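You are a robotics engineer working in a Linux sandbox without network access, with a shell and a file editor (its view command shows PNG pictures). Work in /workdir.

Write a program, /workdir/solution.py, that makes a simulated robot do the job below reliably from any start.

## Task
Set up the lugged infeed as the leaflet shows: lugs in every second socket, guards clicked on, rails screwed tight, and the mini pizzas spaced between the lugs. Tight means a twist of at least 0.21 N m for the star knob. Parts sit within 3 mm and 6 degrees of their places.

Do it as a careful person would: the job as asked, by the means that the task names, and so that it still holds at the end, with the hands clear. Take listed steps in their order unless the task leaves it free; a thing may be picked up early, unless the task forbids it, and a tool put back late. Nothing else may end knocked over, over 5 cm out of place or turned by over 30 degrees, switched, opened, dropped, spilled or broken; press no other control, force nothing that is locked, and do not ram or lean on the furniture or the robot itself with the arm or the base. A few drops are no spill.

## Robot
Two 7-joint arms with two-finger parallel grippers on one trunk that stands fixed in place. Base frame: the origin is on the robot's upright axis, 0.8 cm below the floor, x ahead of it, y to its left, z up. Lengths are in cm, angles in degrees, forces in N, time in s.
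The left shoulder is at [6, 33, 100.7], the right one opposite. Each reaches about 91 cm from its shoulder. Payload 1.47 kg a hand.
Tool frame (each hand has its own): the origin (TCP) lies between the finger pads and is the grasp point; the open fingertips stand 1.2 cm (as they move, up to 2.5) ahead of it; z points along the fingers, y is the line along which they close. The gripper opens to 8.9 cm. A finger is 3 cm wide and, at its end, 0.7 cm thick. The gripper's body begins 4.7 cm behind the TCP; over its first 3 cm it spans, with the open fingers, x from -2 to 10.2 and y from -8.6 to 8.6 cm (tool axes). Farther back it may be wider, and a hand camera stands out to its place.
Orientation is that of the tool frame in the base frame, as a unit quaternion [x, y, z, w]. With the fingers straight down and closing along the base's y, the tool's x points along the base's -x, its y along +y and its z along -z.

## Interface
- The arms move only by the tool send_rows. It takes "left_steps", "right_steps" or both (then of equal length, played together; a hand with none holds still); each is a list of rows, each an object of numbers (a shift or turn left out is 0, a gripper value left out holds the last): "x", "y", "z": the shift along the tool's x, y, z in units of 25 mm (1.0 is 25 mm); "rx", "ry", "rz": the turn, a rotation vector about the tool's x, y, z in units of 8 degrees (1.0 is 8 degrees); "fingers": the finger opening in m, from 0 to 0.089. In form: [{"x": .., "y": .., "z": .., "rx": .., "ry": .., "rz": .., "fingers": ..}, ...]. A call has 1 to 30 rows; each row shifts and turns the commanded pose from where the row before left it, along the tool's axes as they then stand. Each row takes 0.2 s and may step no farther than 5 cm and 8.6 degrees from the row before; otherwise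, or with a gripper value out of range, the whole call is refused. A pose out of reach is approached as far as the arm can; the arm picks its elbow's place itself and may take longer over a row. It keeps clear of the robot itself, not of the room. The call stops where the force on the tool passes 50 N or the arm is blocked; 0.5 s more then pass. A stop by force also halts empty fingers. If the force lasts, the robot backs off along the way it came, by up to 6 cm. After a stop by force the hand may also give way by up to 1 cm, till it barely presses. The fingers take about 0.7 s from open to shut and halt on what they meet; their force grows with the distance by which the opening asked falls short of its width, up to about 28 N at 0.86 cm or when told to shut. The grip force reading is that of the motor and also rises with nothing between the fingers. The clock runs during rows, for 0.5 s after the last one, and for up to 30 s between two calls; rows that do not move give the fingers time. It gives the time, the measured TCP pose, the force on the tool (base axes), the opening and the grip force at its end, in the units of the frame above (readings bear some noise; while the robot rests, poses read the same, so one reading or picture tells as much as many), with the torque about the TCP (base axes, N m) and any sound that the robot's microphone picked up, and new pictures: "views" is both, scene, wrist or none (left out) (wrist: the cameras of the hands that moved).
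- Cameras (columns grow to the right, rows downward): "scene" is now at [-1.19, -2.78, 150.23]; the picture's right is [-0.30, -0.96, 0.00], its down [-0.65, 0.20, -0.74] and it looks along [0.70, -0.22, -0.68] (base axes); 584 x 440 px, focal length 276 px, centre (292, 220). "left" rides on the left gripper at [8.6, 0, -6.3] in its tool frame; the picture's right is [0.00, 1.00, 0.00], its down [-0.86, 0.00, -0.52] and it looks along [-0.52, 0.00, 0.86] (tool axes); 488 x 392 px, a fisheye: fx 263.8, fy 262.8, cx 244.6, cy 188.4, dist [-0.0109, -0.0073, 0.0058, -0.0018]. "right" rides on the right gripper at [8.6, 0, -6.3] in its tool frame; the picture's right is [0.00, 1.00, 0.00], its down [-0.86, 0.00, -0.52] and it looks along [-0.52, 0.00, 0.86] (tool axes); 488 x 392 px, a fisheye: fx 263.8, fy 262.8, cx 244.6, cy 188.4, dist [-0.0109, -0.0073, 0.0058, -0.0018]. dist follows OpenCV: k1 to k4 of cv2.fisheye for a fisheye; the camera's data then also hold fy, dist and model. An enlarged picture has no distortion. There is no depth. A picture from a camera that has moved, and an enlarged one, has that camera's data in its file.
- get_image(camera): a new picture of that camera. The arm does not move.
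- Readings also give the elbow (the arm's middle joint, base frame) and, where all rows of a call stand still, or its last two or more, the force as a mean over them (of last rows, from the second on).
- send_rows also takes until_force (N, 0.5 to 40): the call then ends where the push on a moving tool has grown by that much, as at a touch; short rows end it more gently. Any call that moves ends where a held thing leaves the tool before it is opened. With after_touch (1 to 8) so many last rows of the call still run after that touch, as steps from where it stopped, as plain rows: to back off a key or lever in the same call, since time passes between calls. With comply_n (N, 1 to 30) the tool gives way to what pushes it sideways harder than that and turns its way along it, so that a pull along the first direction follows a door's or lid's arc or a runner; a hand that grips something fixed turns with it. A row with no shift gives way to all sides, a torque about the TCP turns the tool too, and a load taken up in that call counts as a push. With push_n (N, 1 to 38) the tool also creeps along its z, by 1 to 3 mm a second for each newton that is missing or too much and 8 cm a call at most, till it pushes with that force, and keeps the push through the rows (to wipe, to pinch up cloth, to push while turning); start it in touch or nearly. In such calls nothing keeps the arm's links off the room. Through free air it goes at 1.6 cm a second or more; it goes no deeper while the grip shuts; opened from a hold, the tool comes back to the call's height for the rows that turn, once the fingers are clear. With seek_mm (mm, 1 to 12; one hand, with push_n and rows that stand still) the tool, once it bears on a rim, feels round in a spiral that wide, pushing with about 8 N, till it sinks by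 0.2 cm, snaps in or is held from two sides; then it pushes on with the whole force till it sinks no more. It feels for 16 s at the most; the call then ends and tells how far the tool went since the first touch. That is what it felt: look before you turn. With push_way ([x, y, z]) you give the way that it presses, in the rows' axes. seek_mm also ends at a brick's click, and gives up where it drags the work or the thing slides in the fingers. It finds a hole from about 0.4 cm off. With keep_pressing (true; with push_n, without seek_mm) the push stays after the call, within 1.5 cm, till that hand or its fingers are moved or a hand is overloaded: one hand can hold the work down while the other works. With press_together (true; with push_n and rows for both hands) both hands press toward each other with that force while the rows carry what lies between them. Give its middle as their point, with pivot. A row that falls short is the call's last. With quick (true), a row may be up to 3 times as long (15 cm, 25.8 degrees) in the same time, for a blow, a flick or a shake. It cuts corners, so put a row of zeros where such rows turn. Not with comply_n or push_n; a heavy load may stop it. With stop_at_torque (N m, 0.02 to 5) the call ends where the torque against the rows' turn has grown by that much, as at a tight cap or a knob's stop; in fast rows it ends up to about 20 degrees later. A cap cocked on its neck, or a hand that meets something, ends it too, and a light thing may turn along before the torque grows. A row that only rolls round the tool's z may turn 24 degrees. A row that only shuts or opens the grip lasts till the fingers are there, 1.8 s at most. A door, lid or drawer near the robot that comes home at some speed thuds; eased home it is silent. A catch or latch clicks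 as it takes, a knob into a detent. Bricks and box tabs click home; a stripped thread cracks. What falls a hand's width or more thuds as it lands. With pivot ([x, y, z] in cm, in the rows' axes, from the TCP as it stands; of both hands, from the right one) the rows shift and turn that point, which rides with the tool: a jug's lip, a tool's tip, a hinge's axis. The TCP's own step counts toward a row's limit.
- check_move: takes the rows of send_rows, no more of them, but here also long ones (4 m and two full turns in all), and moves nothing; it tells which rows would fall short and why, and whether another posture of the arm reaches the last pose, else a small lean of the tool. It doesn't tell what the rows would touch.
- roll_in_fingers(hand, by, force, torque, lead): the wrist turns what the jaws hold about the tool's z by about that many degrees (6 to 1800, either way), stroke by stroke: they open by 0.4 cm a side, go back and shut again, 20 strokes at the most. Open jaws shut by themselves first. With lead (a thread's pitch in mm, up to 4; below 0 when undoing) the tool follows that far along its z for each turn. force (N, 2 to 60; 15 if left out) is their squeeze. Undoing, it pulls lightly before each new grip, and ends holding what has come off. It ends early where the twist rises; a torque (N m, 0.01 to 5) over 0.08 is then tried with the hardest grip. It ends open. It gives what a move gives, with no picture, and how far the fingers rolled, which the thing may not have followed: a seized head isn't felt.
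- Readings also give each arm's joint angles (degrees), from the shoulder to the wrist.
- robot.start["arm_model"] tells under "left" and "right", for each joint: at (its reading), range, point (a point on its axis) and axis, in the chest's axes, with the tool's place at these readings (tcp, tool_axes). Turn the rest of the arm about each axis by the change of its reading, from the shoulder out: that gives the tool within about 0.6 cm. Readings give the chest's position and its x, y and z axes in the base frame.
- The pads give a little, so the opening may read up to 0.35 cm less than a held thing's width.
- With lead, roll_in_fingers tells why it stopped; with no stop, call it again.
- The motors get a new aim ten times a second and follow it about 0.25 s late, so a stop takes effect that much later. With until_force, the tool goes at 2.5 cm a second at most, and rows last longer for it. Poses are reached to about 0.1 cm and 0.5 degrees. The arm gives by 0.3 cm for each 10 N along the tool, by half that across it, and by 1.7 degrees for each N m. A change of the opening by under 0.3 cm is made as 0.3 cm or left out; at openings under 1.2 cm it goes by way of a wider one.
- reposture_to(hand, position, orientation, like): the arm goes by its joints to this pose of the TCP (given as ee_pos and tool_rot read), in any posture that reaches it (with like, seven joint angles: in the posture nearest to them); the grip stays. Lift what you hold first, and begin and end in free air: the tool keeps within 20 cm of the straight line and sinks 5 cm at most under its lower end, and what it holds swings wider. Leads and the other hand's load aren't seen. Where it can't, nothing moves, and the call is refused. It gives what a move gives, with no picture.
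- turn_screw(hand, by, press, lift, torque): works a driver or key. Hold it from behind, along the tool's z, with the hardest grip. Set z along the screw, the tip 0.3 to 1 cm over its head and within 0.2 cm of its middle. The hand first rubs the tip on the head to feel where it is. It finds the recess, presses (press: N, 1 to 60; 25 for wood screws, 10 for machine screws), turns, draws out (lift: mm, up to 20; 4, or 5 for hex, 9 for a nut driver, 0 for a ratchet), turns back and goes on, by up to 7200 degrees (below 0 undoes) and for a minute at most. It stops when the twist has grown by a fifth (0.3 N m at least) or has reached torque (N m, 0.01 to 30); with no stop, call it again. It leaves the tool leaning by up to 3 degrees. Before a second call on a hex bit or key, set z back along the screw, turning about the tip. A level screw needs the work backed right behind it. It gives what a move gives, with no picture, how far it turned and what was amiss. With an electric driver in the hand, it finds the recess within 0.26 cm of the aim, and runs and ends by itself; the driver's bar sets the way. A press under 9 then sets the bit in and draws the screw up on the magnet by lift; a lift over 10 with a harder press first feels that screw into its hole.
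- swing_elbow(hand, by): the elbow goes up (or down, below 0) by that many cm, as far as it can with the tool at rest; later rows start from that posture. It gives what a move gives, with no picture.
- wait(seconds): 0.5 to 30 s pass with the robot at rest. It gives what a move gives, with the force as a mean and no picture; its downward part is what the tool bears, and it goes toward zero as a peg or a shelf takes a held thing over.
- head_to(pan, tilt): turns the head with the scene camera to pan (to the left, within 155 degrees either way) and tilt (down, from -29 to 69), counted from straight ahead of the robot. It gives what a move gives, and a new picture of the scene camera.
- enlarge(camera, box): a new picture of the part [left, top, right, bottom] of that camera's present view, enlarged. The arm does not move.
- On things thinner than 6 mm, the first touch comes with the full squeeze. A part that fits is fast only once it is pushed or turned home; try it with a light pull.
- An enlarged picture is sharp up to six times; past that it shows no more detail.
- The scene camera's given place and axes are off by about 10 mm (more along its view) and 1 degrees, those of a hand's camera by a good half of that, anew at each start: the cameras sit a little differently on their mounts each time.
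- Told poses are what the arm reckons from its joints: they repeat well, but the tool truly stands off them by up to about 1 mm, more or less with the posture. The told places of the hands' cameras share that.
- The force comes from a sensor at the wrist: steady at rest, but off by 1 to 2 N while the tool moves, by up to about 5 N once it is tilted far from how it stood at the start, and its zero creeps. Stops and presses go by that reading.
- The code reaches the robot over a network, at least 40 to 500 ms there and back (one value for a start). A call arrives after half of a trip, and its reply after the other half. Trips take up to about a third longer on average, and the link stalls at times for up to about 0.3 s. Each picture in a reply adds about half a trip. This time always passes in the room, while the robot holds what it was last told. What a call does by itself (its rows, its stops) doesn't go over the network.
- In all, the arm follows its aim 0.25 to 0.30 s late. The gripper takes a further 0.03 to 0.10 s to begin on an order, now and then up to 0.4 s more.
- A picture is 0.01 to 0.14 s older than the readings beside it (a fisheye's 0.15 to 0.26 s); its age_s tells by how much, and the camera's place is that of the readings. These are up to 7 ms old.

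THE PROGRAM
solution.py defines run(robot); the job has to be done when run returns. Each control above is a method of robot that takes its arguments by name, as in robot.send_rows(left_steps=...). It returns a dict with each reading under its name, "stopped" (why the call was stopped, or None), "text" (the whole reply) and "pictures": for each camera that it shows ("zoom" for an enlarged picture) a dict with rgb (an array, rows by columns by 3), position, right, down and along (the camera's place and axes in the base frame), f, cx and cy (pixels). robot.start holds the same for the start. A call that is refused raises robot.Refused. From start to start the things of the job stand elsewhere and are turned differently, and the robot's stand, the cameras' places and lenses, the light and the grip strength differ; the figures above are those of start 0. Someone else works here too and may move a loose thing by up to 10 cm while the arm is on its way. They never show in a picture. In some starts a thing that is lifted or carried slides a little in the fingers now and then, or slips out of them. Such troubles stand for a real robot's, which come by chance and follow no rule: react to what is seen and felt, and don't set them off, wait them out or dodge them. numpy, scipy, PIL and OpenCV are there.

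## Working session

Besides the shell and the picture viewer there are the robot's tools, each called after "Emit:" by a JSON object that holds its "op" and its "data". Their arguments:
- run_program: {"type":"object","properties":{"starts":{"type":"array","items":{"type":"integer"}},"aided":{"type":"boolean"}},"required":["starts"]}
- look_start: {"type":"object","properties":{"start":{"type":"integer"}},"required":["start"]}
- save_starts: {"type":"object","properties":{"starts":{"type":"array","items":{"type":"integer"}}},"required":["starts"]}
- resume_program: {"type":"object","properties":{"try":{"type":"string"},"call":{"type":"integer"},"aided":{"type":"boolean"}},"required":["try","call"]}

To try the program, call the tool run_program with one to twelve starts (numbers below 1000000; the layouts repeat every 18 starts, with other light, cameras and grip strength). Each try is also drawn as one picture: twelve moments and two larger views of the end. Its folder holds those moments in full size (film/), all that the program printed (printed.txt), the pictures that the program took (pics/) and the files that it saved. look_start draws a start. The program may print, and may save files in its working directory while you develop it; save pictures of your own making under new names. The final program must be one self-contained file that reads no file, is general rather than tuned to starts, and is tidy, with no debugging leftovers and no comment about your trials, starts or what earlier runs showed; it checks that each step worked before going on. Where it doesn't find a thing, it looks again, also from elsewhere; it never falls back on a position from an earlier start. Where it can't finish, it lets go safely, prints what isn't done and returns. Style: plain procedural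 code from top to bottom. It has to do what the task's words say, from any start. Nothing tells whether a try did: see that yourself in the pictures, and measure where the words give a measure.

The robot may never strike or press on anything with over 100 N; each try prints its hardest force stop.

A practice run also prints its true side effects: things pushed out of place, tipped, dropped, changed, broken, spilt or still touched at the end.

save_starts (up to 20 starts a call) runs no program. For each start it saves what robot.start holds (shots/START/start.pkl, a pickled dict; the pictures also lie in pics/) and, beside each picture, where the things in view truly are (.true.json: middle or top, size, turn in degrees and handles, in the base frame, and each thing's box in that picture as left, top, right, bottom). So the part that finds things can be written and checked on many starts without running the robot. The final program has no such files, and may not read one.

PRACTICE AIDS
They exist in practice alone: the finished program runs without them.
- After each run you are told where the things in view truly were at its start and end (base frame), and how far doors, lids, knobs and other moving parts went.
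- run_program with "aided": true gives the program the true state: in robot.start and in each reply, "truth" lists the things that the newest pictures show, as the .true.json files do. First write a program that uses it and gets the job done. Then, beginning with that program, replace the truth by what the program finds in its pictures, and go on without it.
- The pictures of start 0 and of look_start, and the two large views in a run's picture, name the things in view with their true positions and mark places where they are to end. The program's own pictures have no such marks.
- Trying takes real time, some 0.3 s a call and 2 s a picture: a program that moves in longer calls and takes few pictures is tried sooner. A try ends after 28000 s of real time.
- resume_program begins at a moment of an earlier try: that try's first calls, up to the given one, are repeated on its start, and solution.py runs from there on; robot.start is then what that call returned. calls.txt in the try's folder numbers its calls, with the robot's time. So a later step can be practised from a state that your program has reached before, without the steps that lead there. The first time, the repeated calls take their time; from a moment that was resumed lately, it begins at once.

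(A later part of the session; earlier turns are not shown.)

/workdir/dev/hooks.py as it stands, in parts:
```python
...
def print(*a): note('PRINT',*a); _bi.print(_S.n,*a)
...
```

```bash
cd /workdir && dev/L 050_start313 440 557 200 | grep -v " travel " | head -70; grep -n "def feel_in" -A32 src/*.py | cut -d- -f3-; grep -n "def lower" -A22 src/*.py | cut -d- -f3-
```

```text
 441 728 lower right (61.58,-0.24,81.86 y87.5 t180.0) 3 0.60 -> -0.08 at(-10.30,-4.55,2.80 y-179.8 t179.9) F[0.47 0.62 0.2 ] T[-0.13 0.05 0.01] w2.56 g0.0 J[ 30 44 1 79 -1 58 -56]
 443 730 close_on right 1.40 -> None at(-10.31,-4.56,2.93 y-179.8 t179.8) F[ 0.46 0.82 -0.2 ] T[-0.13 0.04 0.01] w1.19 g27.8 J[ 30 43 1 79 -1 58 -56]
 443 730 > seat_rail right rleg[right x0.0 c0 r0 end(0.00,-3.75,0.30 y0.0 t0.0)] 
 448 740 lower right (61.96,-10.57,81.86 y87.4 t180.0) 3 -> 1.40 at(0.06,-3.82,4.28 y-179.9 t179.7) F[-0.14 0.89 -2.5 ] T[-0.2 0.06 0.04] w1.19 g28.3 J[ 21 34 1 93 0 54 -65]
 451 743 lower right (61.83,-10.56,81.86 y87.4 t180.0) 3 -> 1.45 at(-0.06,-3.89,4.33 y179.9 t179.7) F[-0.03 0.7 -3.1 ] T[-0.12 -0.01 0.01] w1.19 g27.9 J[ 22 33 1 94 -1 53 -65]
 454 746 lower right (61.97,-10.44,81.86 y87.4 t180.0) 3 -> 1.44 at(-0.05,-3.77,4.32 y-180.0 t179.7) F[ 0.17 0.61 -1.4 ] T[-0.12 -0.12 0.01] w1.19 g28.0 J[ 21 34 1 93 0 54 -65]
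 457 750 lower right (61.96,-10.57,81.86 y87.0 t180.0) 3 -> 1.42 at(-0.02,-3.70,4.30 y179.4 t179.7) F[ 0.19 0.21 -2.5 ] T[-0.06 -0.01 0.01] w1.19 g27.9 J[ 21 34 1 93 0 53 -65]
 460 753 lower right (61.96,-10.57,81.86 y87.8 t180.0) 3 -> 1.39 at(-0.01,-3.77,4.27 y-179.8 t179.9) F[-0.21 0.19 -2.5 ] T[-0.07 -0.07 -0.01] w1.19 g27.8 J[ 21 34 1 93 -1 53 -65]
 463 757 lower right (61.96,-10.70,81.86 y87.4 t180.0) 3 -> 1.40 at(0.09,-3.75,4.28 y-179.8 t179.8) F[ 0.28 0.41 -2.1 ] T[-0.14 0.13 0.04] w1.19 g27.8 J[ 21 34 1 93 -1 53 -66]
 466 760 lower right (62.09,-10.57,81.86 y87.4 t180.0) 3 -> 1.41 at(-0.00,-3.62,4.29 y-179.8 t179.9) F[ 0.19 0.31 -2.8 ] T[-0.1 0.01 0. ] w1.19 g28.2 J[ 21 34 1 93 -1 54 -66]
 469 764 lower right (61.84,-10.43,81.86 y87.4 t180.0) 3 -> 1.40 at(-0.15,-3.89,4.28 y179.9 t179.8) F[ 0.18 0.41 -2. ] T[-0.16 -0.12 -0.04] w1.19 g28.2 J[ 21 34 1 93 -1 54 -65]
 472 768 lower right (61.83,-10.56,81.86 y87.0 t180.0) 3 -> 1.43 at(-0.00,-3.87,4.31 y179.9 t179.8) F[ 0.28 0.41 -2.3 ] T[-0.14 0.13 0.04] w1.19 g27.5 J[ 21 33 1 94 -1 53 -65]
 476 772 lower right (61.83,-10.56,81.86 y87.8 t180.0) 3 -> 1.39 at(-0.00,-3.86,4.27 y-179.3 t179.7) F[ 0.18 0.41 -2.6 ] T[-0.13 -0.12 -0.02] w1.19 g27.3 J[ 21 34 2 93 -1 54 -66]
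 479 775 lower right (61.83,-10.69,81.86 y87.4 t180.0) 3 -> 1.41 at(0.14,-3.89,4.29 y179.8 t179.8) F[ 0.47 0.72 -2.2 ] T[-0.15 0.24 0.01] w1.19 g27.8 J[ 21 33 1 94 -1 53 -65]
 482 779 lower right (61.97,-10.44,81.86 y87.0 t180.0) 3 -> 1.40 at(-0.14,-3.78,4.28 y179.8 t179.9) F[ 0.71 -0.17 -1.7 ] T[-0.08 -0.02 -0.03] w1.19 g28.2 J[ 21 34 2 93 -1 53 -65]
 485 782 lower right (61.97,-10.44,81.86 y87.8 t180.0) 3 -> 1.40 at(-0.14,-3.78,4.28 y-179.6 t179.9) F[ 0.28 0.51 -3.2 ] T[-0.09 0.04 0.01] w1.19 g27.9 J[ 21 34 2 93 -1 53 -65]
 488 786 lower right (61.96,-10.70,81.86 y87.0 t180.0) 3 -> 1.42 at(0.18,-3.69,4.30 y179.9 t179.9) F[ 0.27 0.71 -2.2 ] T[-0.18 0.14 0.05] w1.19 g27.7 J[ 20 34 2 93 -1 53 -65]
 491 789 lower right (61.96,-10.70,81.86 y87.8 t180.0) 3 -> 1.39 at(0.07,-3.78,4.27 y-180.0 t179.8) F[ 0.17 0.61 -2.6 ] T[-0.1 0.02 0. ] w1.19 g27.8 J[ 20 34 2 93 -1 53 -65]
 494 793 lower right (62.10,-10.44,81.86 y87.4 t180.0) 3 -> 1.38 at(-0.14,-3.64,4.26 y-179.9 t179.7) F[-0.12 0.39 -2.1 ] T[-0.14 0.04 0.03] w1.19 g28.3 J[ 20 34 2 92 -1 54 -65]
 497 796 lower right (62.09,-10.57,81.86 y87.0 t180.0) 3 -> 1.41 at(0.00,-3.54,4.29 y179.7 t179.7) F[ 0.35 1.02 -2.1 ] T[-0.17 0. -0.01] w1.19 g27.8 J[ 20 34 2 92 -1 54 -65]
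 500 800 lower right (62.09,-10.57,81.86 y87.8 t180.0) 3 -> 1.41 at(0.01,-3.66,4.29 y-179.8 t179.8) F[ 0.38 0.52 -2.2 ] T[-0.15 0.22 0.03] w1.19 g27.7 J[ 20 34 2 93 -1 53 -65]
 503 803 lower right (62.09,-10.70,81.86 y87.4 t180.0) 3 -> 1.43 at(0.12,-3.64,4.31 y-179.8 t179.8) F[-0.15 0.99 -1.4 ] T[-0.2 0.22 -0.01] w1.19 g27.4 J[ 20 34 2 93 -2 53 -65]
 506 807 lower right (61.84,-10.43,81.86 y87.0 t180.0) 3 -> 1.39 at(-0.10,-3.87,4.27 y179.7 t180.0) F[ 0.07 0.6 -2.2 ] T[-0.15 -0.06 -0.03] w1.19 g27.9 J[ 20 34 2 93 -2 53 -64]
 509 810 lower right (61.84,-10.43,81.86 y87.8 t180.0) 3 -> 1.41 at(-0.11,-3.86,4.29 y-180.0 t179.8) F[ 0.39 0.22 -2.1 ] T[-0.11 -0.07 -0.04] w1.19 g27.6 J[ 20 34 2 93 -2 53 -64]
 512 814 lower right (61.83,-10.69,81.86 y87.0 t180.0) 3 -> 1.42 at(0.10,-3.90,4.30 y179.7 t179.6) F[ 0.37 0.62 -2.8 ] T[-0.14 0.12 0.02] w1.19 g27.3 J[ 20 33 2 94 -2 52 -64]
 515 818 lower right (61.83,-10.69,81.86 y87.8 t180.0) 3 -> 1.38 at(0.12,-3.87,4.26 y-179.6 t179.8) F[ 0.49 0.12 -2.2 ] T[-0.08 0.06 0. ] w1.19 g27.9 J[ 20 33 3 93 -2 53 -65]
 518 821 lower right (62.10,-10.44,81.86 y87.0 t180.0) 3 -> 1.39 at(-0.09,-3.63,4.27 y179.7 t179.9) F[ 0.29 0.31 -2. ] T[-0.15 -0.07 -0.04] w1.19 g28.3 J[ 20 34 3 92 -2 54 -64]
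 521 824 lower right (62.10,-10.44,81.86 y87.8 t180.0) 3 -> 1.42 at(-0.15,-3.66,4.30 y-179.8 t179.7) F[ 0.08 0.4 -2.4 ] T[-0.13 0.12 0.04] w1.19 g27.7 J[ 20 34 3 93 -2 53 -64]
 524 828 lower right (62.09,-10.70,81.86 y87.0 t180.0) 3 -> 1.39 at(0.11,-3.55,4.27 y179.9 t179.8) F[ 0.47 0.62 -2.2 ] T[-0.13 0.17 0.01] w1.19 g27.9 J[ 19 34 3 92 -2 54 -64]
 527 832 lower right (62.09,-10.70,81.86 y87.8 t180.0) 3 -> 1.41 at(0.15,-3.63,4.29 y-179.6 t179.8) F[ 0.07 0.6 -2.4 ] T[-0.13 0.11 0.04] w1.19 g28.3 J[ 19 34 3 93 -2 53 -65]
 530 835 lower right (61.70,-10.55,81.86 y87.4 t180.0) 3 -> 1.38 at(-0.03,-4.01,4.26 y179.9 t179.6) F[ 0.81 -0.16 -1.3 ] T[-0.12 0.44 0.06] w1.19 g27.9 J[ 20 34 3 93 -2 54 -64]
 533 839 lower right (61.97,-10.31,81.86 y87.4 t180.0) 3 -> 1.28 at(-0.28,-3.73,4.16 y179.9 t179.8) F[-0.34 0.79 -3. ] T[-0.11 0.03 0.01] w1.19 g28.0 J[ 20 34 3 93 -2 53 -64]
 536 842 lower right (61.84,-10.30,81.86 y87.4 t180.0) 3 -> 1.35 at(-0.28,-3.86,4.23 y-179.6 t179.8) F[-1.55 1.13 -2.1 ] T[-0.13 0.25 -0.01] w1.19 g28.0 J[ 20 34 3 93 -2 53 -64]
 539 846 lower right (61.97,-10.31,81.86 y87.0 t180.0) 3 -> 1.32 at(-0.26,-3.81,4.20 y179.3 t179.7) F[-0.72 0.37 -2.7 ] T[-0.13 -0.07 -0.01] w1.19 g27.9 J[ 20 34 3 93 -2 54 -63]
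 542 850 lower right (61.97,-10.31,81.86 y87.8 t180.0) 3 -> 1.30 at(-0.27,-3.76,4.18 y-179.6 t179.7) F[-0.42 0.38 -2.9 ] T[-0.07 0.08 -0.02] w1.19 g27.9 J[ 19 34 4 93 -2 53 -64]
 545 853 lower right (62.10,-10.31,81.86 y87.4 t180.0) 3 -> 1.39 at(-0.20,-3.56,4.27 y-179.6 t179.7) F[ 0.19 0.31 -1.9 ] T[-0.13 0.22 0.03] w1.19 g28.0 J[ 19 34 3 92 -2 54 -64]
 548 858 lower right (61.98,-10.18,81.86 y87.4 t180.0) 3 -> 0.03 at(-0.41,-3.74,2.91 y179.9 t179.9) F[ 0.04 1.3 -2.2 ] T[-0.13 0.06 0.05] w1.19 g28.5 J[ 19 35 4 93 -3 52 -63]
 550 861 let_go right 2.60 -> None at(-0.38,-3.75,6.94 y179.9 t179.9) F[ 0.07 0.6 -0.7 ] T[-0.12 -0.01 0. ] w2.56 g0.1 J[ 19 32 4 91 -2 57 -64]
 554 866 greenest_line . . (65.71,-10.74,78.98 y-92.6 t0.0) (0.00,-3.75,1.80 y0.0 t0.0) arr (12,3) -> (0.96,(-0.25,-3.50,1.80 y-0.0 t0.0)) 
 554 866 survey_rail . rail(0.00,-3.75,0.30 y0.0 t0.0) -> True 
 554 866 q 0.99
 554 866 locate_rail upright
 554 866 now rail(-0.26,-3.79,0.30 y-0.0 t0.0)
 554 866 > fit_rail . rail(0.00,3.75,0.30 y180.0 t0.0) (0.00,3.75,0.30 y180.0 t0.0) 
 557 869 greenest_line . . (65.71,-10.74,78.98 y-92.6 t0.0) (0.00,3.75,1.80 y180.0 t0.0) arr (12,3) -> (0.97,(0.00,3.50,1.80 y-179.5 t0.0)) 
 557 869 survey_rail . rail(0.00,3.75,0.30 y180.0 t0.0) -> True 
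 557 869 q 0.99
 557 869 locate_rail upright
 557 869 now rail(-0.01,3.78,0.30 y-179.7 t0.0)
 557 869 > fit . knob (15.00,6.55,0.72 y0.0 t0.0) 
 557 869 route . knob(9.44,-12.09,-4.70 y106.7 t0.0) (15.00,6.55,0.72 y0.0 t0.0) 0 -> leg[right c11 grasp(0.00,0.00,3.81 y0.0 t180.0) end(15.00,6.55,0.72 y180.0 t0.0) True 240] 
 557 869 > pick . right knob(9.44,-12.09,-4.70 y106.7 t0.0) grasp(0.00,0.00,3.81 y0.0 t180.0) 
src/f_handle.py:101:def feel_in(arm, tool, rim, slack, force, turns=(0,)):
    """Taps around a pose until the held part sinks past a rim this high above it.

    The taps lie on a grid of shifts and turns, and follow the place that went deepest.
    A touch above the rim shows that the part has slid down in the fingers.
    """
    untried = list(product(range(-5, 6), range(-5, 6), turns))
    best, lowest, slid = np.zeros(3), np.inf, 0.0
    if not move(arm, raised(tool, rim + 1.4), 0.45, until_force=8):
        raise Mishap("something is in the way")
    for _ in range(40):
        untried.sort(key=lambda trial: norm(trial - best) + 0.2 * norm(trial) + 0.01 * trial[1])
        trial = np.array(untried.pop(0))
        place = turned(tool, 0.4 * trial[2] * UP, tool[:3, 3])
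        place = shifted(place, arm.bed[:3, :2] @ trial[:2] * 0.13)
        settle(arm, raised(place, arm.aim[2, 3] - tool[2, 3]))
        height = lower(arm, place, force)
        slid = np.clip(height - rim - 0.1, slid, 1.0)
        if height < slack + slid:
            return
        if height < lowest - 0.06:
            best, lowest = trial, height
        move(arm, raised(place, rim + slid + 0.5))
    raise Mishap("the part did not go in")


def let_go(arm, opening):
    release(arm, opening)
    move(arm, arm.aim @ frame((0, 0, -HOVER)), 1.5)


def has_clicked(arm):
    return "snap" in arm.sounds or "click" in arm.sounds
src/f_handle.py:95:def lower(arm, tool, force=4, beyond=0.25):
    """Lowers the tool until what it holds bears on something; gives its height over the pose."""
    move(arm, raised(tool, -beyond), 0.15, until_force=force)
    return arm.pose[2, 3] - tool[2, 3]


def feel_in(arm, tool, rim, slack, force, turns=(0,)):
    """Taps around a pose until the held part sinks past a rim this high above it.

    The taps lie on a grid of shifts and turns, and follow the place that went deepest.
    A touch above the rim shows that the part has slid down in the fingers.
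    """
    untried = list(product(range(-5, 6), range(-5, 6), turns))
    best, lowest, slid = np.zeros(3), np.inf, 0.0
    if not move(arm, raised(tool, rim + 1.4), 0.45, until_force=8):
        raise Mishap("something is in the way")
    for _ in range(40):
        untried.sort(key=lambda trial: norm(trial - best) + 0.2 * norm(trial) + 0.01 * trial[1])
        trial = np.array(untried.pop(0))
        place = turned(tool, 0.4 * trial[2] * UP, tool[:3, 3])
        place = shifted(place, arm.bed[:3, :2] @ trial[:2] * 0.13)
        settle(arm, raised(place, arm.aim[2, 3] - tool[2, 3]))
        height = lower(arm, place, force)
```

```bash
cd /workdir && cat src/f_handle.py
```

```text
# ---------------------------------------------------------------- handling the small parts

def camera_error(job, view, bed, pose):
    """How far the fitted lugs beside a pose seem to stand off their sockets in a view."""
    lugs = [bed @ part.pose for part in job.parts
            if part.kind is LUG and part.fitted and distance(part.pose, pose) < 6]
    errors = [(seen - lug)[:3, 3] for lug in lugs
              for quality, seen in [measure([view], LUG, lug)] if quality > 0.75]
    return np.mean(errors, axis=0) if len(errors) == 2 else np.zeros(3)


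def inspect(job, arm, part):
    """Measures a part again from close by, or from right above where it doesn't show well so.

    A pizza on the bed is measured from above, against the lugs on either side of it.
    """
    between_lugs = part.kind is PIZZA and on_bed(part.pose)
    for moving in (between_lugs, True):
        if moving:
            hover_over(arm, part.pose[:3, 3] * (1, 1.2, 0), 17)
        view = look_closely(arm, surroundings(arm, part, 3 if between_lugs else 1))
        quality, pose = measure([masked(job, view, arm.bed, part.pose[2, 3])], part.kind,
                                arm.bed @ part.pose)
        if quality > 0.55:
            if between_lugs:
                pose = shifted(pose, -camera_error(job, view, arm.bed, part.pose))
            part.pose = inv(arm.bed) @ pose
            return
    raise Mishap(f"the {part.kind.name} is not where it was")


def close_on(arm, width, opening=0.0):
    """Shuts the fingers on a part that keeps them this far apart, where that is known.

    A light grip, which stops at an opening, is given time to settle.
    """
    send(arm, [arm.aim] * (5 if opening else 1), opening)
    arm.width, arm.gripped_at = width or max(arm.opening, 1.2), arm.aim
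    check_hold(arm)


def release(arm, opening):
    arm.width = None
    grip(arm, opening)


def squared(held, kind):
    """A part's pose in the tool frame once the jaws have centred it and turned it square."""
    turn = 0 if kind is PIZZA else wrap(bearing(held[1, :3]) - 90, 60 if kind is KNOB else 90)
    return shifted(held @ upright((0, 0, 0), turn), (0, -held[1, 3], 0))


def pick(job, arm, part, grasp):
    """Takes hold of a part; gives its pose in the tool frame."""
    hover = grasp.pose @ frame((0, 0, -HOVER))
    opening = grasp.opening + 0.6 * (part.kind is PIZZA and not on_bed(part.pose))
    go(arm, arm.bed @ part.pose @ hover, opening)
    inspect(job, arm, part)
    pose = arm.bed @ part.pose
    go(arm, pose @ hover, opening)
    if not move(arm, pose @ grasp.pose, 0.4, until_force=6):
        raise Mishap("the fingers met something")
    close_on(arm, *((PIZZA_GRIP, PIZZA_GRIP) if part.kind is PIZZA else (grasp.width, 0)))
    return squared(inv(arm.pose) @ pose, part.kind)


def carry(job, arm, part, held, tool):
    """Lifts the held part and brings it over a pose of the tool, rising only where it has to.

    A pizza goes along the open table in front of the infeed rather than over the lugs.
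    """
    if not move(arm, raised(arm.aim, 3), 0.5, until_force=15):
        raise Mishap(f"the {part.kind.name} is stuck")
    corners = [tool]
    if part.kind is PIZZA and not on_bed(part.pose):
        corners[:0] = [shifted(tool, apply(arm.bed, (x, FRONT_Y, 0)) - tool[:3, 3])
                       for x in (part.pose[0, 3], (inv(arm.bed) @ tool)[0, 3])]
    poses = line(arm.aim, corners[0], 2, wrist_spin(arm, corners[0]))
    poses += [pose for a, b in zip(corners, corners[1:]) for pose in line(a, b, 2)]
    points = np.r_[apply(held, bulk(part.kind)), gripper_points(arm.width)]
    columns = obstacles(job, part)
    if part.kind is LUG:
        columns.append((np.eye(4), np.add(BED_HALF, (4, 0)), 0, 1.5))
    way = [arm.aim]
    for pose in poses:
        pose, rise = raised(pose, way[-1][2, 3] - pose[2, 3]), 0
        while clearance(columns, apply(inv(arm.bed) @ pose, points) + (rise - 1.1) * UP) < 1.2:
            rise += 0.3
        way += line(way[-1], raised(way[-1], rise), 1.2) * (rise > 0) + [raised(pose, rise)]
    follow(arm, way[1:])


def lower(arm, tool, force=4, beyond=0.25):
    """Lowers the tool until what it holds bears on something; gives its height over the pose."""
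    move(arm, raised(tool, -beyond), 0.15, until_force=force)
    return arm.pose[2, 3] - tool[2, 3]


def feel_in(arm, tool, rim, slack, force, turns=(0,)):
    """Taps around a pose until the held part sinks past a rim this high above it.

    The taps lie on a grid of shifts and turns, and follow the place that went deepest.
    A touch above the rim shows that the part has slid down in the fingers.
    """
    untried = list(product(range(-5, 6), range(-5, 6), turns))
    best, lowest, slid = np.zeros(3), np.inf, 0.0
    if not move(arm, raised(tool, rim + 1.4), 0.45, until_force=8):
        raise Mishap("something is in the way")
    for _ in range(40):
        untried.sort(key=lambda trial: norm(trial - best) + 0.2 * norm(trial) + 0.01 * trial[1])
        trial = np.array(untried.pop(0))
        place = turned(tool, 0.4 * trial[2] * UP, tool[:3, 3])
        place = shifted(place, arm.bed[:3, :2] @ trial[:2] * 0.13)
        settle(arm, raised(place, arm.aim[2, 3] - tool[2, 3]))
        height = lower(arm, place, force)
        slid = np.clip(height - rim - 0.1, slid, 1.0)
        if height < slack + slid:
            return
        if height < lowest - 0.06:
            best, lowest = trial, height
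        move(arm, raised(place, rim + slid + 0.5))
    raise Mishap("the part did not go in")


def let_go(arm, opening):
    release(arm, opening)
    move(arm, arm.aim @ frame((0, 0, -HOVER)), 1.5)


def has_clicked(arm):
    return "snap" in arm.sounds or "click" in arm.sounds


def press_guard(arm, guard):
    """Presses a guard down with the fingertips, harder and harder, until it clicks."""
    tool = fingertips_on(arm, apply(arm.bed @ guard, (0, 0, 2)), 2)
    grip(arm, 2)
    travel(arm, raised(tool, 2), CARRY_HEIGHT)
    if lower(arm, tool) > 0.7:
        raise Mishap("the guard is not over its block")
    for force in (16, 23, 30, 38, 38):
        if not has_clicked(arm):
            send(arm, [arm.aim] * 12, push_n=force, push_way=(-tool[2, :3]).tolist())
    move(arm, raised(arm.aim, HOVER), 1)
    if not has_clicked(arm):
        raise Mishap("the guard did not click")
    grip(arm, 6.2)


def twist(arm, axis, angle, step=23.9, **options):
    """Turns the tool about an upright axis; an upright tool turns about its own."""
    leaning = norm(heading_and_swing(arm.aim)[1]) > 1.5
    count = int(np.ceil(abs(angle) / (min(step, 8.4) if leaning else step)))
    return send(arm, [turned(arm.aim, a * UP, axis) if leaning else arm.aim @ upright((0, 0, 0), -a)
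                      for a in np.linspace(0, angle, count + 1)[1:]], **options)


def held_twist(arm):
    """The mean of several readings of the torque with which the knob resists."""
    return np.mean([arm.robot.wait(seconds=0.5)[arm.name + "_torque"][2] for _ in range(6)])


def start_thread(arm, rest, axis):
    """Turns the held knob on the tip of its stud, here and there, until it resists a light pull."""
    for trial in sorted(product(range(-2, 3), repeat=2), key=norm):
        shift = arm.bed[:3, :2] @ trial * 0.15
        move(arm, shifted(rest, shift + (arm.aim[2, 3] - rest[2, 3]) * UP))
        lower(arm, shifted(rest, shift), 3, 0.4)
        move(arm, raised(arm.aim, -0.2))
        pressed = arm.aim
        twist(arm, axis + shift, -60, 8)
        if not move(arm, raised(arm.aim, 1.1), 0.1, until_force=7):
            move(arm, raised(arm.aim, pressed[2, 3] - arm.aim[2, 3]))
            return
        twist(arm, axis + shift, 60)
    raise Mishap("the knob did not catch the thread")


def screw_knob(arm, leg):
    """Screws the held knob down its stud, stroke by stroke, and in small steps once it resists.

    It is done when the twist reads TIGHT, or has read SNUG and the lobes push the pads apart.
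    The twist is counted from what the open hand reads at the two ends of a stroke.
    """
    tool, axis = arm.bed @ leg.end @ leg.grasp.pose, (arm.bed @ leg.end)[:3, 3]
    strokes, careful, best, narrowest, zeros = 0, 0, 0.0, arm.opening, [0.0, 0.0]
    while strokes * leg.stroke < 9 * 360:
        done = (heading_and_swing(tool)[0] - heading_and_swing(arm.aim)[0] + 20) % 360 - 20
        narrowest = min(narrowest, arm.opening)
        if done > leg.stroke - 2:
            strokes += 1
            release(arm, leg.grasp.opening)
            zeros[1] = arm.torque[2]
            twist(arm, axis, done)
            screwed = THREAD_PITCH * strokes * leg.stroke / 360
            settle(arm, raised(tool, max(0, KNOB_TRAVEL - screwed)))
            zeros[0] = arm.torque[2]
            close_on(arm, leg.grasp.width)
            move(arm, raised(arm.aim, -0.15))
        elif careful:
            twist(arm, axis, -4, 2)
            zero = np.interp(done, (0, leg.stroke), zeros)
            careful, best = careful - 1, max(best, held_twist(arm) - zero)
            if best > TIGHT or (best > SNUG and arm.opening > narrowest + 0.13):
                return
        else:
            step = 23.9 if (strokes + 1) * leg.stroke < 1700 else 8
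            if not twist(arm, axis, done - leg.stroke, step, stop_at_torque=0.12):
                careful = 15
    raise Mishap("the knob did not get tight")


def put(job, arm, part, held, leg):
    """Carries the held part to the leg's end, and fits it there or sets it down."""
    kind, end, tool = part.kind, leg.end, arm.bed @ leg.end @ inv(held)
    if kind.round:
        tool = arm.bed @ end @ leg.grasp.pose
        tool = shifted(tool, (arm.bed @ end - tool @ held)[:3, 3])
    if tilt_of(end) > 45:
        kind, end, held = kind.righted, end @ kind.fall, held @ kind.fall
    to_screw = kind is KNOB and leg.final
    there = distance(part.pose, end) < 0.6
    if to_screw and there and not move(arm, raised(arm.aim, 1), 0.1, until_force=7):
        move(arm, arm.gripped_at)
    else:
        if not (kind is PIZZA and there):
            carry(job, arm, part, held, tool)
        arm.sounds = ""
        if kind is LUG:
            feel_in(arm, tool, -LUG_SEAT, 0.7, 10)
        elif kind is GUARD and leg.final:
            feel_in(arm, tool, 0.9, 0.6, 10)
        elif to_screw:
            move(arm, raised(tool, KNOB_TRAVEL + 1.2), 0.4, until_force=4)
            start_thread(arm, raised(tool, KNOB_TRAVEL), (arm.bed @ end)[:3, 3])
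        elif move(arm, raised(tool, 0.8), 0.4, until_force=4):
            settle(arm, raised(tool, 0.8))
            lower(arm, tool, 3, 0.1 if kind is PIZZA else 0.4)
    if to_screw:
        screw_knob(arm, leg)
    part.kind, part.placed = kind, True
    part.pose = upright(end[:3, 3], yaw_of(inv(arm.bed) @ arm.pose @ held))
    let_go(arm, leg.grasp.opening)
    if kind is GUARD and leg.final:
        press_guard(arm, end)


def dislodge(job, arm, part, grasp):
    """Pinches a part that lies awkwardly and lays it, anyhow, on the open table."""
    columns = obstacles(job, part)
    place = max(box(np.arange(-30, 31), (FRONT_Y,), (TABLE_Z + 0.1,)), key=lambda spot: (
        clearance(columns, spot[None]) - norm(apply(arm.bed, spot) - arm.shoulder) / 50))
    held = pick(job, arm, part, grasp)
    lowest = apply(part.pose, bulk(part.kind))[:, 2].min()
    shift = place - (*part.pose[:2, 3], lowest)
    tool = shifted(arm.aim, arm.bed[:3, :3] @ shift)
    carry(job, arm, part, held, tool)
    lower(arm, within_reach(arm, tool), 3, 1.5)
    let_go(arm, arm.opening + 1.5)
    part.pose = shifted(part.pose, shift)


def slide(job, arm, part, shift):
    """Draws a part along, with the shut fingertips lightly on its top."""
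    def fingertips(spin):
        return [fingertips_on(arm, apply(arm.bed, place), 0, spin) for place in (top, top + shift)]

    def room(spin):
        return min(0.6, *(clearance(columns, apply(inv(arm.bed) @ tool, gripper_points(0)))
                          for tool in fingertips(spin)))

    columns, points = obstacles_near(job, part, part.pose), apply(part.pose, bulk(part.kind))
    top = np.r_[points.mean(0)[:2], points[:, 2].max()]
    start, end = fingertips(max(sorted(range(-90, 90, 15), key=abs), key=room))
    go(arm, raised(start, HOVER), 0)
    move(arm, raised(start, -0.6), 0.1, until_force=2)
    move(arm, raised(end, arm.aim[2, 3] - end[2, 3]), 0.15, push_n=2.5,
         until_force=4 if part.kind is PIZZA else 9)
    move(arm, raised(arm.aim, HOVER), 1)
    part.pose = shifted(part.pose, shift)


def set_down(arm):
    """Takes whatever the hand still holds back to where it was gripped, and lets go."""
    if holds(arm):
        with suppress(Mishap, arm.robot.Refused):
            away = distance(arm.aim, arm.gripped_at) > 1
            if away and move(arm, raised(arm.aim, 2.5), 0.3, until_force=10):
                travel(arm, within_reach(arm, raised(arm.gripped_at, 2)), 7, 2)
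        arm.width = None
        move(arm, raised(arm.aim, TABLE_Z + 2 - (inv(arm.bed) @ arm.aim)[2, 3]), 0.2, until_force=3)
    let_go(arm, max(arm.opening + 1.2, 2.3))


def look_again(job, part):
    """Forgets how a part lay, and looks for it where it was last known to be."""
    forget(job, part)
    job.astray, job.looks = part, 0
    job.ghosts = [ghost for ghost in job.ghosts if distance(ghost.pose, part.pose) > 8]
    note_parts(job, *look_down(job, *part.pose[:2, 3]))


def break_off(arm, part, trouble):
    """Frees the hand after a mishap; a part that slipped out is taken to be under it."""
    print(f"Trying again, since {trouble}.")
    if arm.width is not None and not holds(arm):
        part.pose = inv(arm.bed) @ arm.pose @ inv(arm.gripped_at) @ arm.bed @ part.pose
    set_down(arm)


def recover(job, arm, part, trouble):
    break_off(arm, part, trouble)
    look_again(job, part)


def free(job, part, attempt):
    """Moves a part that no usual grasp gets at; on the table, pinching and sliding take turns."""
    arm = nearest_arm(job, part.pose[:3, 3])
    on_table = apply(part.pose, bulk(part.kind))[:, 2].min() < TABLE_Z + 0.5
    try:
        if part.kind is PIZZA:
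            if on_bed(part.pose):
                x, y = part.pose[:2, 3]
                slide(job, arm, part, (np.clip(round(x, -1), -20, 20) - x, -y, 0))
        elif (way := any_grasp(job, part)).cost < np.inf and (attempt % 2 or not on_table):
            arm = way.arm
            dislodge(job, arm, part, way.grasp)
        elif on_table:
            slide(job, arm, part, way_out(job, part))
        look_again(job, part)
    except (Mishap, job.robot.Refused) as trouble:
        recover(job, arm, part, trouble)


def fit(job, kind, goal, topping=None):
    """Brings a part of a kind to its goal and checks that it sits there.

    A pizza that is nearly there, but too close to a lug for the fingers, is slid the rest.
    """
    failures = freed = 0
    for _ in range(20):
        part = find(job, kind, goal, topping)
        leg = route(job, part, goal, failures)
        if leg.cost == np.inf and not (kind is PIZZA and distance(part.pose, goal) < 0.45):
            if part.stuck or on_bed(part.pose):
                freed += 1
                free(job, part, freed)
            part.stuck = True
            continue
        arm = leg.arm if leg.cost < np.inf else nearest_arm(job, goal[:3, 3])
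        try:
            if leg.cost < np.inf:
                put(job, arm, part, pick(job, arm, part, leg.grasp), leg)
            else:
                slide(job, arm, part, (goal - part.pose)[:3, 3])
            inspect(job, arm, part)
        except (Mishap, job.robot.Refused) as trouble:
            failures += 1
            recover(job, arm, part, trouble)
            continue
        if leg.final and distance(part.pose, goal) < (0.2 if kind is PIZZA else 0.4):
            part.pose, part.fitted = goal, True
            for other in job.parts:
                other.stuck = False
            return part
    raise Unfinished(f"a {kind.name} could not be fitted")
```

```bash
cd /workdir && grep -n "^def send" -A42 src/a_base.py | cut -d- -f2-; for r in 049_start313 050_start313; do echo $r; awk 'NR>=255 && NR<=345 {printf "%s:%.1f%s ", $1,$2-p,substr($4,1,1)} {p=$2}' runs/$r/calls.txt; echo; done; dev/L 050_start313 285 335 170 | grep -v " travel "
```

```text
207:def send(arm, poses, opening=None, **options):
    """Drives the tool through the poses, a row each. False if the arm was stopped."""
    path = [arm.aim] + poses[:30]
    steps = [inv(a) @ b for a, b in zip(path, path[1:])]
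    rows = [dict(zip(("x", "y", "z", "rx", "ry", "rz"),
                     np.r_[step[:3, 3] / 2.5, turn_of(step) / 8].round(6).tolist()))
            for step in steps]
    if opening is not None:
        rows[0]["fingers"] = round(float(np.clip(opening, 0, FULL_OPENING)) / 100, 5)
    take_readings(arm, arm.robot.send_rows(**{arm.name + "_steps": rows}, **options))
    arm.parked = False
    arm.aim = arm.pose if arm.stopped or "push_n" in options else path[-1]
    rest = poses[30:]
    if "left the tool" in (arm.stopped or ""):
        # A light grip that settles is also reported as a loss, so the fingers are asked again.
        row = int((re.findall(r"row (\d+)", arm.stopped) or [len(rows)])[0])
        take_readings(arm, arm.robot.wait(seconds=0.5))
        rest = line(arm.aim, poses[row - 1], 0.4) + poses[row:]
    check_hold(arm)
    return not arm.stopped and (not rest or send(arm, rest, **options))


def move(arm, pose, step=3.5, **options):
    return send(arm, line(arm.aim, pose, step), **options)


def grip(arm, opening):
    send(arm, [arm.aim], opening)


def is_at(arm, pose, distance=0.14, angle=0.7):
    miss = inv(pose) @ arm.pose
    return norm(miss[:3, 3]) < distance and norm(turn_of(miss)) < angle


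def settle(arm, pose):
    """Moves to a pose in free air, and makes up for what the arm stays off it."""
    for _ in range(3):
        if not move(arm, pose):
            raise Mishap(arm.stopped)
        if is_at(arm, pose):
            return
        arm.aim = arm.pose
049_start313
255:1.2s 256:1.7r 257:1.1s 258:0.1e 259:3.0s 260:1.0s 261:1.9s 262:3.7s 263:0.8s 264:1.5s 265:0.8s 266:4.9s 267:1.6s 268:1.3s 269:0.1e 270:1.5s 271:2.8r 272:1.6s 273:2.8r 274:2.0s 275:1.3s 276:0.1e 277:0.9s 278:2.7s 279:1.2s 280:1.9s 281:4.5s 282:0.8s 283:1.7s 284:0.8s 285:2.5s 286:1.0s 287:1.3s 288:0.1e 289:1.4s 290:2.4r 291:1.1s 292:1.0s 293:0.1e 294:3.0s 295:1.8s 296:1.8s 297:4.9s 298:0.9s 299:1.6s 300:0.9s 301:4.0s 302:1.5s 303:1.3s 304:1.4s 305:3.1s 306:0.8s 307:0.9s 308:3.9s 309:3.1s 310:3.0s 311:1.4s 312:1.3s 313:0.1e 314:1.1s 315:2.8r 316:1.6s 317:3.0r 318:2.0s 319:1.3s 320:0.1e 321:0.9s 322:2.7s 323:1.6s 324:1.8s 325:4.3s 326:0.8s 327:1.8s 328:0.9s 329:4.0s 330:1.5s 331:1.3s 332:1.3s 333:2.8s 334:0.9s 335:0.8s 336:3.6s 337:3.0s 338:1.5s 339:1.3s 340:0.1e 341:1.7s 342:3.0r 343:1.6s 344:2.6r 345:1.1s 
050_start313
255:1.9s 256:3.7s 257:0.8s 258:1.5s 259:0.8s 260:0.9s 261:4.9s 262:1.5s 263:1.2s 264:0.1e 265:1.5s 266:2.8r 267:0.9s 268:2.1r 269:1.1s 270:1.2s 271:0.2e 272:0.9s 273:2.7s 274:1.6s 275:1.8s 276:4.5s 277:0.9s 278:1.6s 279:0.9s 280:2.4s 281:1.0s 282:1.3s 283:0.1e 284:1.3s 285:2.5r 286:1.0s 287:1.1s 288:0.1e 289:3.0s 290:1.5s 291:1.9s 292:4.9s 293:0.8s 294:1.7s 295:0.9s 296:4.0s 297:1.5s 298:1.2s 299:1.3s 300:3.1s 301:0.8s 302:0.9s 303:3.6s 304:3.1s 305:3.0s 306:1.5s 307:1.2s 308:0.2e 309:1.0s 310:2.1r 311:1.7s 312:2.2r 313:1.2s 314:1.4s 315:0.1e 316:3.0s 317:1.8s 318:1.8s 319:4.2s 320:0.9s 321:1.6s 322:0.9s 323:4.0s 324:1.5s 325:1.3s 326:1.2s 327:2.9s 328:0.8s 329:0.9s 330:0.9s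 331:3.6s 332:3.0s 333:1.5s 334:1.2s 335:0.1e 336:1.2s 337:2.2r 338:0.8s 339:2.6r 340:1.2s 341:1.1s 342:0.1g 343:2.4s 344:0.9s 345:0.1g 
 288 461 inspect . right guard(-7.99,-5.36,0.30 y-89.8 t0.0) -> None 
 288 461 q 1.0
 288 461 now guard(-7.99,-5.36,0.30 y-89.8 t0.0)
 290 466 close_on right 5.00 0 -> None at(-7.96,-5.35,3.07 y90.1 t179.8) F[0.08 0.4 0.1 ] T[-0.07 0.03 0. ] w5.0 g27.8 J[28 39 2 86 -1 55 32]
 290 466 pick -> (-0.00,0.00,2.77 y180.0 t179.8) 
 290 466 > put . right guard(-7.99,-5.36,0.30 y-89.8 t0.0) (-0.00,0.00,2.77 y180.0 t179.8) leg[right c4 grasp(0.00,0.00,2.76 y180.0 t180.0) end(28.90,0.00,0.30 y180.0 t0.
 293 473 carried (28.89,-0.02,4.49 y-180.0 t0.2)
 296 480 lower right (64.39,-39.62,82.05 y-92.6 t179.8) 10 -> 0.13 at(28.89,0.06,3.20 y0.0 t179.7) F[-0.3 -0.11 6. ] T[-0.14 -0.01 0.01] w5.0 g27.1 J[ 10 33 -20 98 14 51 
 298 483 let_go right 6.20 -> None at(28.87,-0.08,6.79 y0.0 t179.7) F[ 0.29 0.21 -0.5 ] T[-0.05 0.04 0. ] w6.19 g0.0 J[ 11 30 -20 96 13 56 78]
 298 483 > press_guard right (28.90,0.00,0.30 y180.0 t0.0) 
 303 492 lower right (64.38,-39.61,83.78 y-6.5 t180.0) -> 0.14 at(28.90,0.02,4.94 y86.1 t179.8) F[-0.23 0.59 0.5 ] T[-0.11 -0.03 0. ] w2.02 g0.1 J[-2 30 -5 97 4 53 -2]
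 305 498 HEARD ['heard: snap']
 308 501 inspect . right guard(28.90,0.00,0.30 y-180.0 t0.0) -> None 
 308 501 q 1.0
 308 501 now guard(28.92,0.02,0.30 y-179.7 t0.0)
 308 501 fit -> guard(28.90,0.00,0.30 y0.0 t0.0) 
 308 501 > fit . guard (-28.90,0.00,0.30 y0.0 t0.0) 
 308 501 route . guard(-18.22,-15.25,-4.70 y174.4 t0.0) (-28.90,0.00,0.30 y0.0 t0.0) 0 -> leg[left c5 grasp(0.00,0.00,2.76 y180.0 t180.0) end(-28.90,0.00,0.30 y180.0 t0.0
 308 501 > pick . left guard(-18.22,-15.25,-4.70 y174.4 t0.0) grasp(0.00,0.00,2.76 y180.0 t180.0) 
 315 511 inspect . left guard(-18.22,-15.25,-4.70 y174.4 t0.0) -> None 
 315 511 q 1.0
 315 511 now guard(-18.20,-15.28,-4.70 y174.8 t0.0)
 317 516 close_on left 5.00 0 -> None at(-18.22,-15.27,-1.88 y-5.0 t179.8) F[-0.03 0.6 0.4 ] T[-0.09 -0.01 -0.01] w5.0 g28.1 J[ 27 26 1 118 -1 36 -68]
 317 516 pick -> (0.02,0.00,2.82 y-180.0 t179.8) 
 317 516 > put . left guard(-18.20,-15.28,-4.70 y174.8 t0.0) (0.02,0.00,2.82 y-180.0 t179.8) leg[left c5 grasp(0.00,0.00,2.76 y180.0 t180.0) end(-28.90,0.00,0.30 y180.0 t
 320 523 carried (-28.95,0.02,4.56 y179.9 t0.1)
 323 529 lower left (66.99,18.16,81.99 y-92.7 t179.8) 10 -> 0.10 at(-28.92,0.09,3.22 y-0.1 t179.7) F[ 0.2 -2.09 5.3 ] T[-0.15 0.05 0.01] w5.0 g28.1 J[ 16 40 -3 85 2 56 -8
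 325 532 let_go left 6.20 -> None at(-28.94,0.05,6.83 y-0.1 t179.7) F[0.26 0.91 0. ] T[-0.14 0.03 -0.01] w6.19 g0.1 J[ 16 37 -3 83 2 60 -80]
 325 532 > press_guard left (-28.90,0.00,0.30 y180.0 t0.0) 
 331 542 lower left (66.98,18.14,83.67 y-13.7 t180.0) -> 0.13 at(-28.89,0.02,4.93 y78.9 t179.8) F[-0.04 0.9 1.1 ] T[-0.14 -0.01 0. ] w2.02 g0.0 J[ 25 39 -15 85 11 58 -7]
 332 545 HEARD ['heard: snap']
 335 548 inspect . left guard(-28.90,0.00,0.30 y179.9 t0.0) -> None 
 335 548 q 0.99
 335 548 now guard(-28.89,0.01,0.30 y179.8 t0.0)
 335 548 fit -> guard(-28.90,0.00,0.30 y0.0 t0.0) 
 335 548 > fit_rail . rail(25.00,17.00,-4.70 y0.0 t0.0) (0.00,3.75,0.30 y180.0 t0.0) 
```

```bash
cd /workdir && cat > solution.py <<'E'
def run(robot):
    print(robot.start["stopped"])
    print(robot.start["text"][:900])
E
for r in 049_start313; do awk 'NR>=345 {printf "%s%.1f%s ", (NR%10==0?"["$1"]":""),$2-p,(substr($4,1,1)=="s"?"":substr($4,1,1))} {p=$2}' runs/$r/calls.txt | sed -E 's/(0\.[5-9]w ){3,}/W /g'; echo; done
```

```text
1.1 1.0 0.1g 2.7 0.9 [350]0.1g 1.5 2.4r 1.5 1.4 0.8 5.1 0.9 1.0 2.6 [360]3.5 0.9 2.6 0.8 1.3 0.8 1.0 3.9 1.1 1.2 [370]1.1 2.6r 1.4 0.2g 1.2 2.9r 1.2 1.1 0.8 4.9 [380]0.9 1.0 1.9 2.8 0.9 0.9 3.1 0.8 0.9 1.7 [390]0.9 0.8 3.7 1.1 1.2 1.1 2.8r 1.5 0.1g 1.0 [400]3.4r 0.9 2.6r 1.1 1.2 0.1g 2.6 0.9 0.1g 1.4 [410]1.4r 1.3 1.2 0.9 0.8 0.9 5.0 0.9 1.0 3.7 [420]1.0 1.5 2.0 2.0r 2.0 0.8 0.2g 1.2 2.7r 1.4 [430]1.4 0.8 0.9 1.0 5.1 0.8 1.3 2.6 4.5 0.9 [440]1.0 4.0 1.1 1.2 1.1 2.2r 0.9 3.6r 0.1g 1.3 [450]3.1r 1.2 1.2 1.0 4.9 0.9 1.2 2.0 3.5 0.8 [460]0.9 2.9 0.9 0.8 1.8 0.8 0.9 1.7 0.8 0.9 [470]1.6 0.8 0.8 1.8 0.9 0.8 1.9 1.0 0.8 3.7 [480]1.0 1.3 1.1 3.0r 1.2 0.1g 1.8 0.8 0.1g 1.8 [490]1.5r 1.3 1.2 0.1e 3.0 1.5 1.9 4.5 0.9 1.6 [500]0.9 2.5 0.8 2.3 2.9 1.2 0.9 2.3 0.9 2.2 [510]2.9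 1.2 1.0 2.6 0.9 2.2 2.9 1.2 0.9 2.5 [520]0.9 2.2 2.9 1.2 0.9 2.5 0.9 2.2 2.0 0.8 [530]3.1 1.5 2.9 0.9 1.0 0.8 3.3 1.1 2.8 0.9 [540]1.5 0.9 4.0 1.1 3.0 0.8 0.9 1.0 0.9 3.6 [550]1.1 2.9 0.9 1.0 0.9 4.0 1.1 2.8 0.9 1.2 [560]0.9 4.2 1.1 3.0 0.8 0.9 1.2 0.9 3.6 1.1 [570]3.0 0.9 1.0 0.9 8.2 1.1 2.9 0.9 1.5 0.9 [580]7.4 1.1 3.0 0.8 1.3 0.8 1.1 1.1 1.1w 1.1w [590]1.2w 1.1w 1.1w 1.1w 1.1 1.1w 1.1w 1.1w 1.2w 1.1w [600]1.1w 1.0 1.2w 1.1w 1.3w 1.1w 1.1w 1.2w 1.0 1.1w [610]1.2w 1.1w 1.1w 1.1w 1.1w 1.1 1.1w 1.1w 1.1w 1.1w [620]1.1w 1.2w 1.8 1.1w 1.1w 1.2w 1.1w 1.1w 1.1w 1.1 [630]1.1w 1.1w 1.2w 1.1w 1.1w 1.1w 1.2 1.3w 1.2w 1.1w [640]1.1w 1.1w 1.2w 1.0 1.1w 1.2w 1.1w 1.1w 1.1w 1.2w [650]2.7 1.3 0.1e 2.0 1.9r 1.2 0.1e 3.0 1.0 1.9 [660]4.3 0.8 0.9 0.8 2.3 0.8 2.3 2.0 0.9 2.2 [670]1.5 2.9 0.8 2.0 0.8 3.7 1.5 2.8 0.9 1.0 [680]0.9 3.2 1.5 2.8 0.9 1.2 0.9 4.0 1.5 3.0 [690]0.8 1.3 0.8 3.3 1.5 2.8 0.9 1.5 0.9 3.2 [700]1.5 2.9 0.8 1.6 0.9 3.3 1.5 2.9 0.9 1.2 [710]0.9 7.4 1.1 2.8 0.9 1.3 0.8 6.9 1.0 2.7 [720]0.9 1.5 0.9 1.0 1.1w 1.2w 1.1w 1.1w 1.1w 1.1w [730]1.2 1.1w 1.1w 1.1w 1.2w 1.1w 1.1w 1.0 1.2w 1.1w [740]1.1w 1.1w 1.2w 1.1w 1.0 1.2w 1.1w 1.1w 1.1w 1.1w [750]1.2w 1.0 1.1w 1.1w 1.2w 1.1w 1.1w 1.1w 1.2 1.1w [760]1.1w 1.1w 1.1w 1.1w 1.2w 1.0 1.1w 1.2w 1.1w 1.1w [770]1.1w 1.1w 1.1 1.1w 1.1w 1.1w 1.2w 1.1w 1.1w 1.9 [780]1.2 0.2e 1.8 2.1r 0.9 2.5r 1.0 1.3 0.1e 1.0 [790]2.6 1.3 1.8 4.1 0.9 1.6 0.9 2.3 0.8 2.2 [800]1.8 0.9 3.0 1.5 3.8 0.8 0.9 1.0 0.9 4.0 [810]1.1 3.6 0.9 1.0 0.9 3.7 1.9 3.6 0.9 0.8 [820]1.5 0.8 4.5 1.0 3.8 0.9 1.3 0.8 4.0 1.5 [830]3.7 0.8 1.1 0.8 4.1 1.9 3.6 0.9 0.8 1.3 [840]0.9 4.0 1.0 3.7 0.9 1.2 0.8 4.1 1.9 3.7 [850]0.8 1.2 0.9 3.6 1.9 3.8 0.9 0.8 1.6 0.8 [860]4.5 1.9 3.6 0.9 1.3 0.8 4.5 1.9 3.7 0.8 [870]0.8 1.1 1.0 3.6 1.5 3.6 0.9 1.0 0.9 3.6 [880]1.1 3.8 0.8 0.9 1.0 0.9 3.6 1.1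 3.7 0.9 [890]1.0 0.9 4.4 1.9 3.8 0.8 0.8 1.1 0.8 4.5 [900]1.0 4.5 1.6 1.3 0.8 4.7 1.4 3.7 0.8 1.0 [910]1.6 0.9 4.6 1.9 3.7 0.8 1.6 0.8 1.2 1.0 [920]1.1w 1.1w 1.2w 1.1w 1.1w 1.1w 1.1 1.1w 1.1w 1.1w [930]1.1w 1.1w 1.2w 1.0 1.1w 1.2w 1.1w 1.1w 1.1w 1.1w [940]1.1 1.1w 1.1w 1.1w 1.2w 1.1w 1.1w 1.1 1.1w 1.1w [950]1.1w 1.1w 1.2w 1.1w 1.0 1.2w 1.1w 1.1w 1.1w 1.1w [960]1.2w 1.0 1.2w 1.1w 1.1w 1.2w 1.1w 1.1w 1.1 1.1w [970]1.1w 1.1w 1.2w 1.1w 1.1w 1.0 1.3 0.1e 2.0 1.8r [980]1.3 0.1e 1.0 2.6 1.2 1.9 3.8 0.9 1.0 0.9 [990]2.3 0.9 2.3 1.9 0.9 2.6 1.5 3.1 0.8 1.1 [1000]0.9 4.4 1.1 2.8 0.9 1.0 0.9 3.0 1.5 2.8 [1010]0.9 1.2 0.9 3.6 1.1 2.9 0.8 1.1 0.8 3.2 [1020]1.1 2.9 0.8 1.6 0.8 3.3 1.0 2.9 0.9 1.0 [1030]0.9 3.2 1.1 2.9 0.9 1.0 0.9 7.9 1.8 2.9 [1040]0.9 1.0 0.8 7.0 1.1 2.8 0.9 1.0 0.9 1.0 [1050]1.2w 1.2w 1.1w 1.1w 1.1w 1.1w 1.1 1.1w 1.1w 1.1w [1060]1.1w 1.1w 1.2w 1.0 1.2w 1.1w 1.1w 1.1w 1.1w 1.1w [1070]1.1 1.1w 1.1w 1.1w 1.2w 1.1w 1.1w 1.1 1.1w 1.1w [1080]1.1w 1.1w 1.2w 1.1w 1.0 1.2w 1.1w 1.1w 1.1w 1.2w [1090]1.1w 1.0 1.2w 1.1w 1.1w 1.1w 1.1w 1.1w 1.1 1.1w [1100]1.1w 1.2w 1.1w 1.1w 1.1w 1.1 1.1w 1.1w 1.1w 1.2w [1110]1.1w 1.1w 1.1 1.1w 1.1w 1.1w 1.2w 1.1w 1.1w 1.5 [1120]1.2 0.2e 2.0 3.0r 0.9 1.5r 1.1 1.2 0.2e 0.9 [1130]2.9 1.8 1.9 6.8 5.7 0.9 2.4 0.9 1.8 1.1 [1140]1.2 1.4 0.9 1.0 0.9 0.1e 2.1 2.3r 1.2 1.3 [1150]0.1e 2.9 2.3 1.9 6.8 3.4 0.8 2.5 0.8 1.9 [1160]1.1 1.2 1.7 0.8 1.3 0.1e 1.9 2.8r 1.1 2.0 [1170]0.2e 2.9 2.1 2.6 6.8 1.8 0.9 0.8 1.7 0.8 [1180]1.9 1.0 1.3 1.8 0.8 1.3 0.1e 1.8 2.0r 1.0 [1190]1.3 0.8 0.9 0.1e 2.9 1.9 1.8 6.8 3.3 0.8 [1200]0.9 2.4 0.9 1.9 1.0 1.2 1.7 0.9 1.0 0.9 [1210]0.8 0.2e 1.9 1.7r 1.0 1.3 0.1e 2.9 1.9 1.8 [1220]6.8 1.2 0.9 2.4 0.9 1.8 1.1 1.3 1.6 0.9 [1230]1.4 0.2e 1.2 1.8r 1.6 3.0r 2.1 1.2 0.1e 1.3 [1240]2.3r 0.9 3.2r 1.9 0.1e 1.8 0.9 0.8 0.1e 2.6 [1250]1.6 0.2e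 1.8 0.8 0.1e 1.0 1.3 0.8 2.2r 
```

Emit:
{"op": "resume_program", "data": {"try": "049_start313", "call": 488}}

```text
start 313: the program ran to its end; ended at 787 s after 0 calls; force stops 0; side effects: none; picture: runs/051_start313/film.png
truly, at the start (base frame, cm): pusher lug middle [59.2, 31.6, 77.1], turned -93.0 degrees; pusher lug middle [58.9, 26.6, 77.1], turned -93.0 degrees; pusher lug middle [63.7, 31.4, 77.1], turned -93.0 degrees; pusher lug middle [63.4, 26.4, 77.1], turned -93.0 degrees; pusher lug middle [68.2, 31.2, 77.1], turned -93.0 degrees; pusher lug middle [67.9, 26.2, 77.1], turned -93.0 degrees; guide rail middle [83.8, 17.0, 74.9], turned -100.0 degrees; guide rail middle [79.6, -34.5, 74.9], turned -87.0 degrees; pepperoni mini pizza middle [51.6, -50.8, 75.8], turned -86.0 degrees; spinach mini pizza middle [68.1, -57.7, 75.8], turned -36.0 degrees; pepperoni mini pizza middle [52.1, -58.8, 75.8], turned 14.0 degrees; spinach mini pizza middle [59.6, -50.3, 75.8], turned 64.0 degrees; pepperoni mini pizza middle [67.6, -49.7, 75.8], turned 114.0 degrees; sprocket guard middle [51.3, 8.2, 75.2], turned -98.0 degrees; sprocket guard middle [51.8, -26.7, 75.2], turned -102.0 degrees; star knob middle [54.7, 1.1, 75.5], turned 167.0 degrees
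truly, at the end (base frame, cm): pusher lug middle [66.9, 14.2, 79.8], turned -93.0 degrees; pusher lug middle [65.5, -15.7, 79.8], turned -93.0 degrees; pusher lug middle [66.4, 4.3, 79.8], turned -93.0 degrees; pusher lug middle [65.0, -25.7, 79.8], turned -92.0 degrees; pusher lug middle [66.0, -5.7, 79.8], turned -93.0 degrees; pusher lug middle [64.6, -35.7, 79.8], turned -93.0 degrees; guide rail middle [60.1, -10.4, 79.9], turned -92.0 degrees; guide rail middle [71.3, -10.9, 79.9], turned 88.0 degrees; pepperoni mini pizza middle [51.6, -50.8, 75.8], turned -86.0 degrees; spinach mini pizza middle [68.1, -57.7, 75.8], turned -36.0 degrees; pepperoni mini pizza middle [52.1, -58.8, 75.8], turned 14.0 degrees; spinach mini pizza middle [59.6, -50.3, 75.8], turned 64.0 degrees; pepperoni mini pizza middle [67.6, -49.7, 75.8], turned 114.0 degrees; sprocket guard middle [67.1, 18.1, 80.2], turned -93.0 degrees; sprocket guard middle [64.4, -39.6, 80.2], turned -93.0 degrees; star knob middle [54.7, 1.1, 75.5], turned 167.0 degrees
None
taken
```

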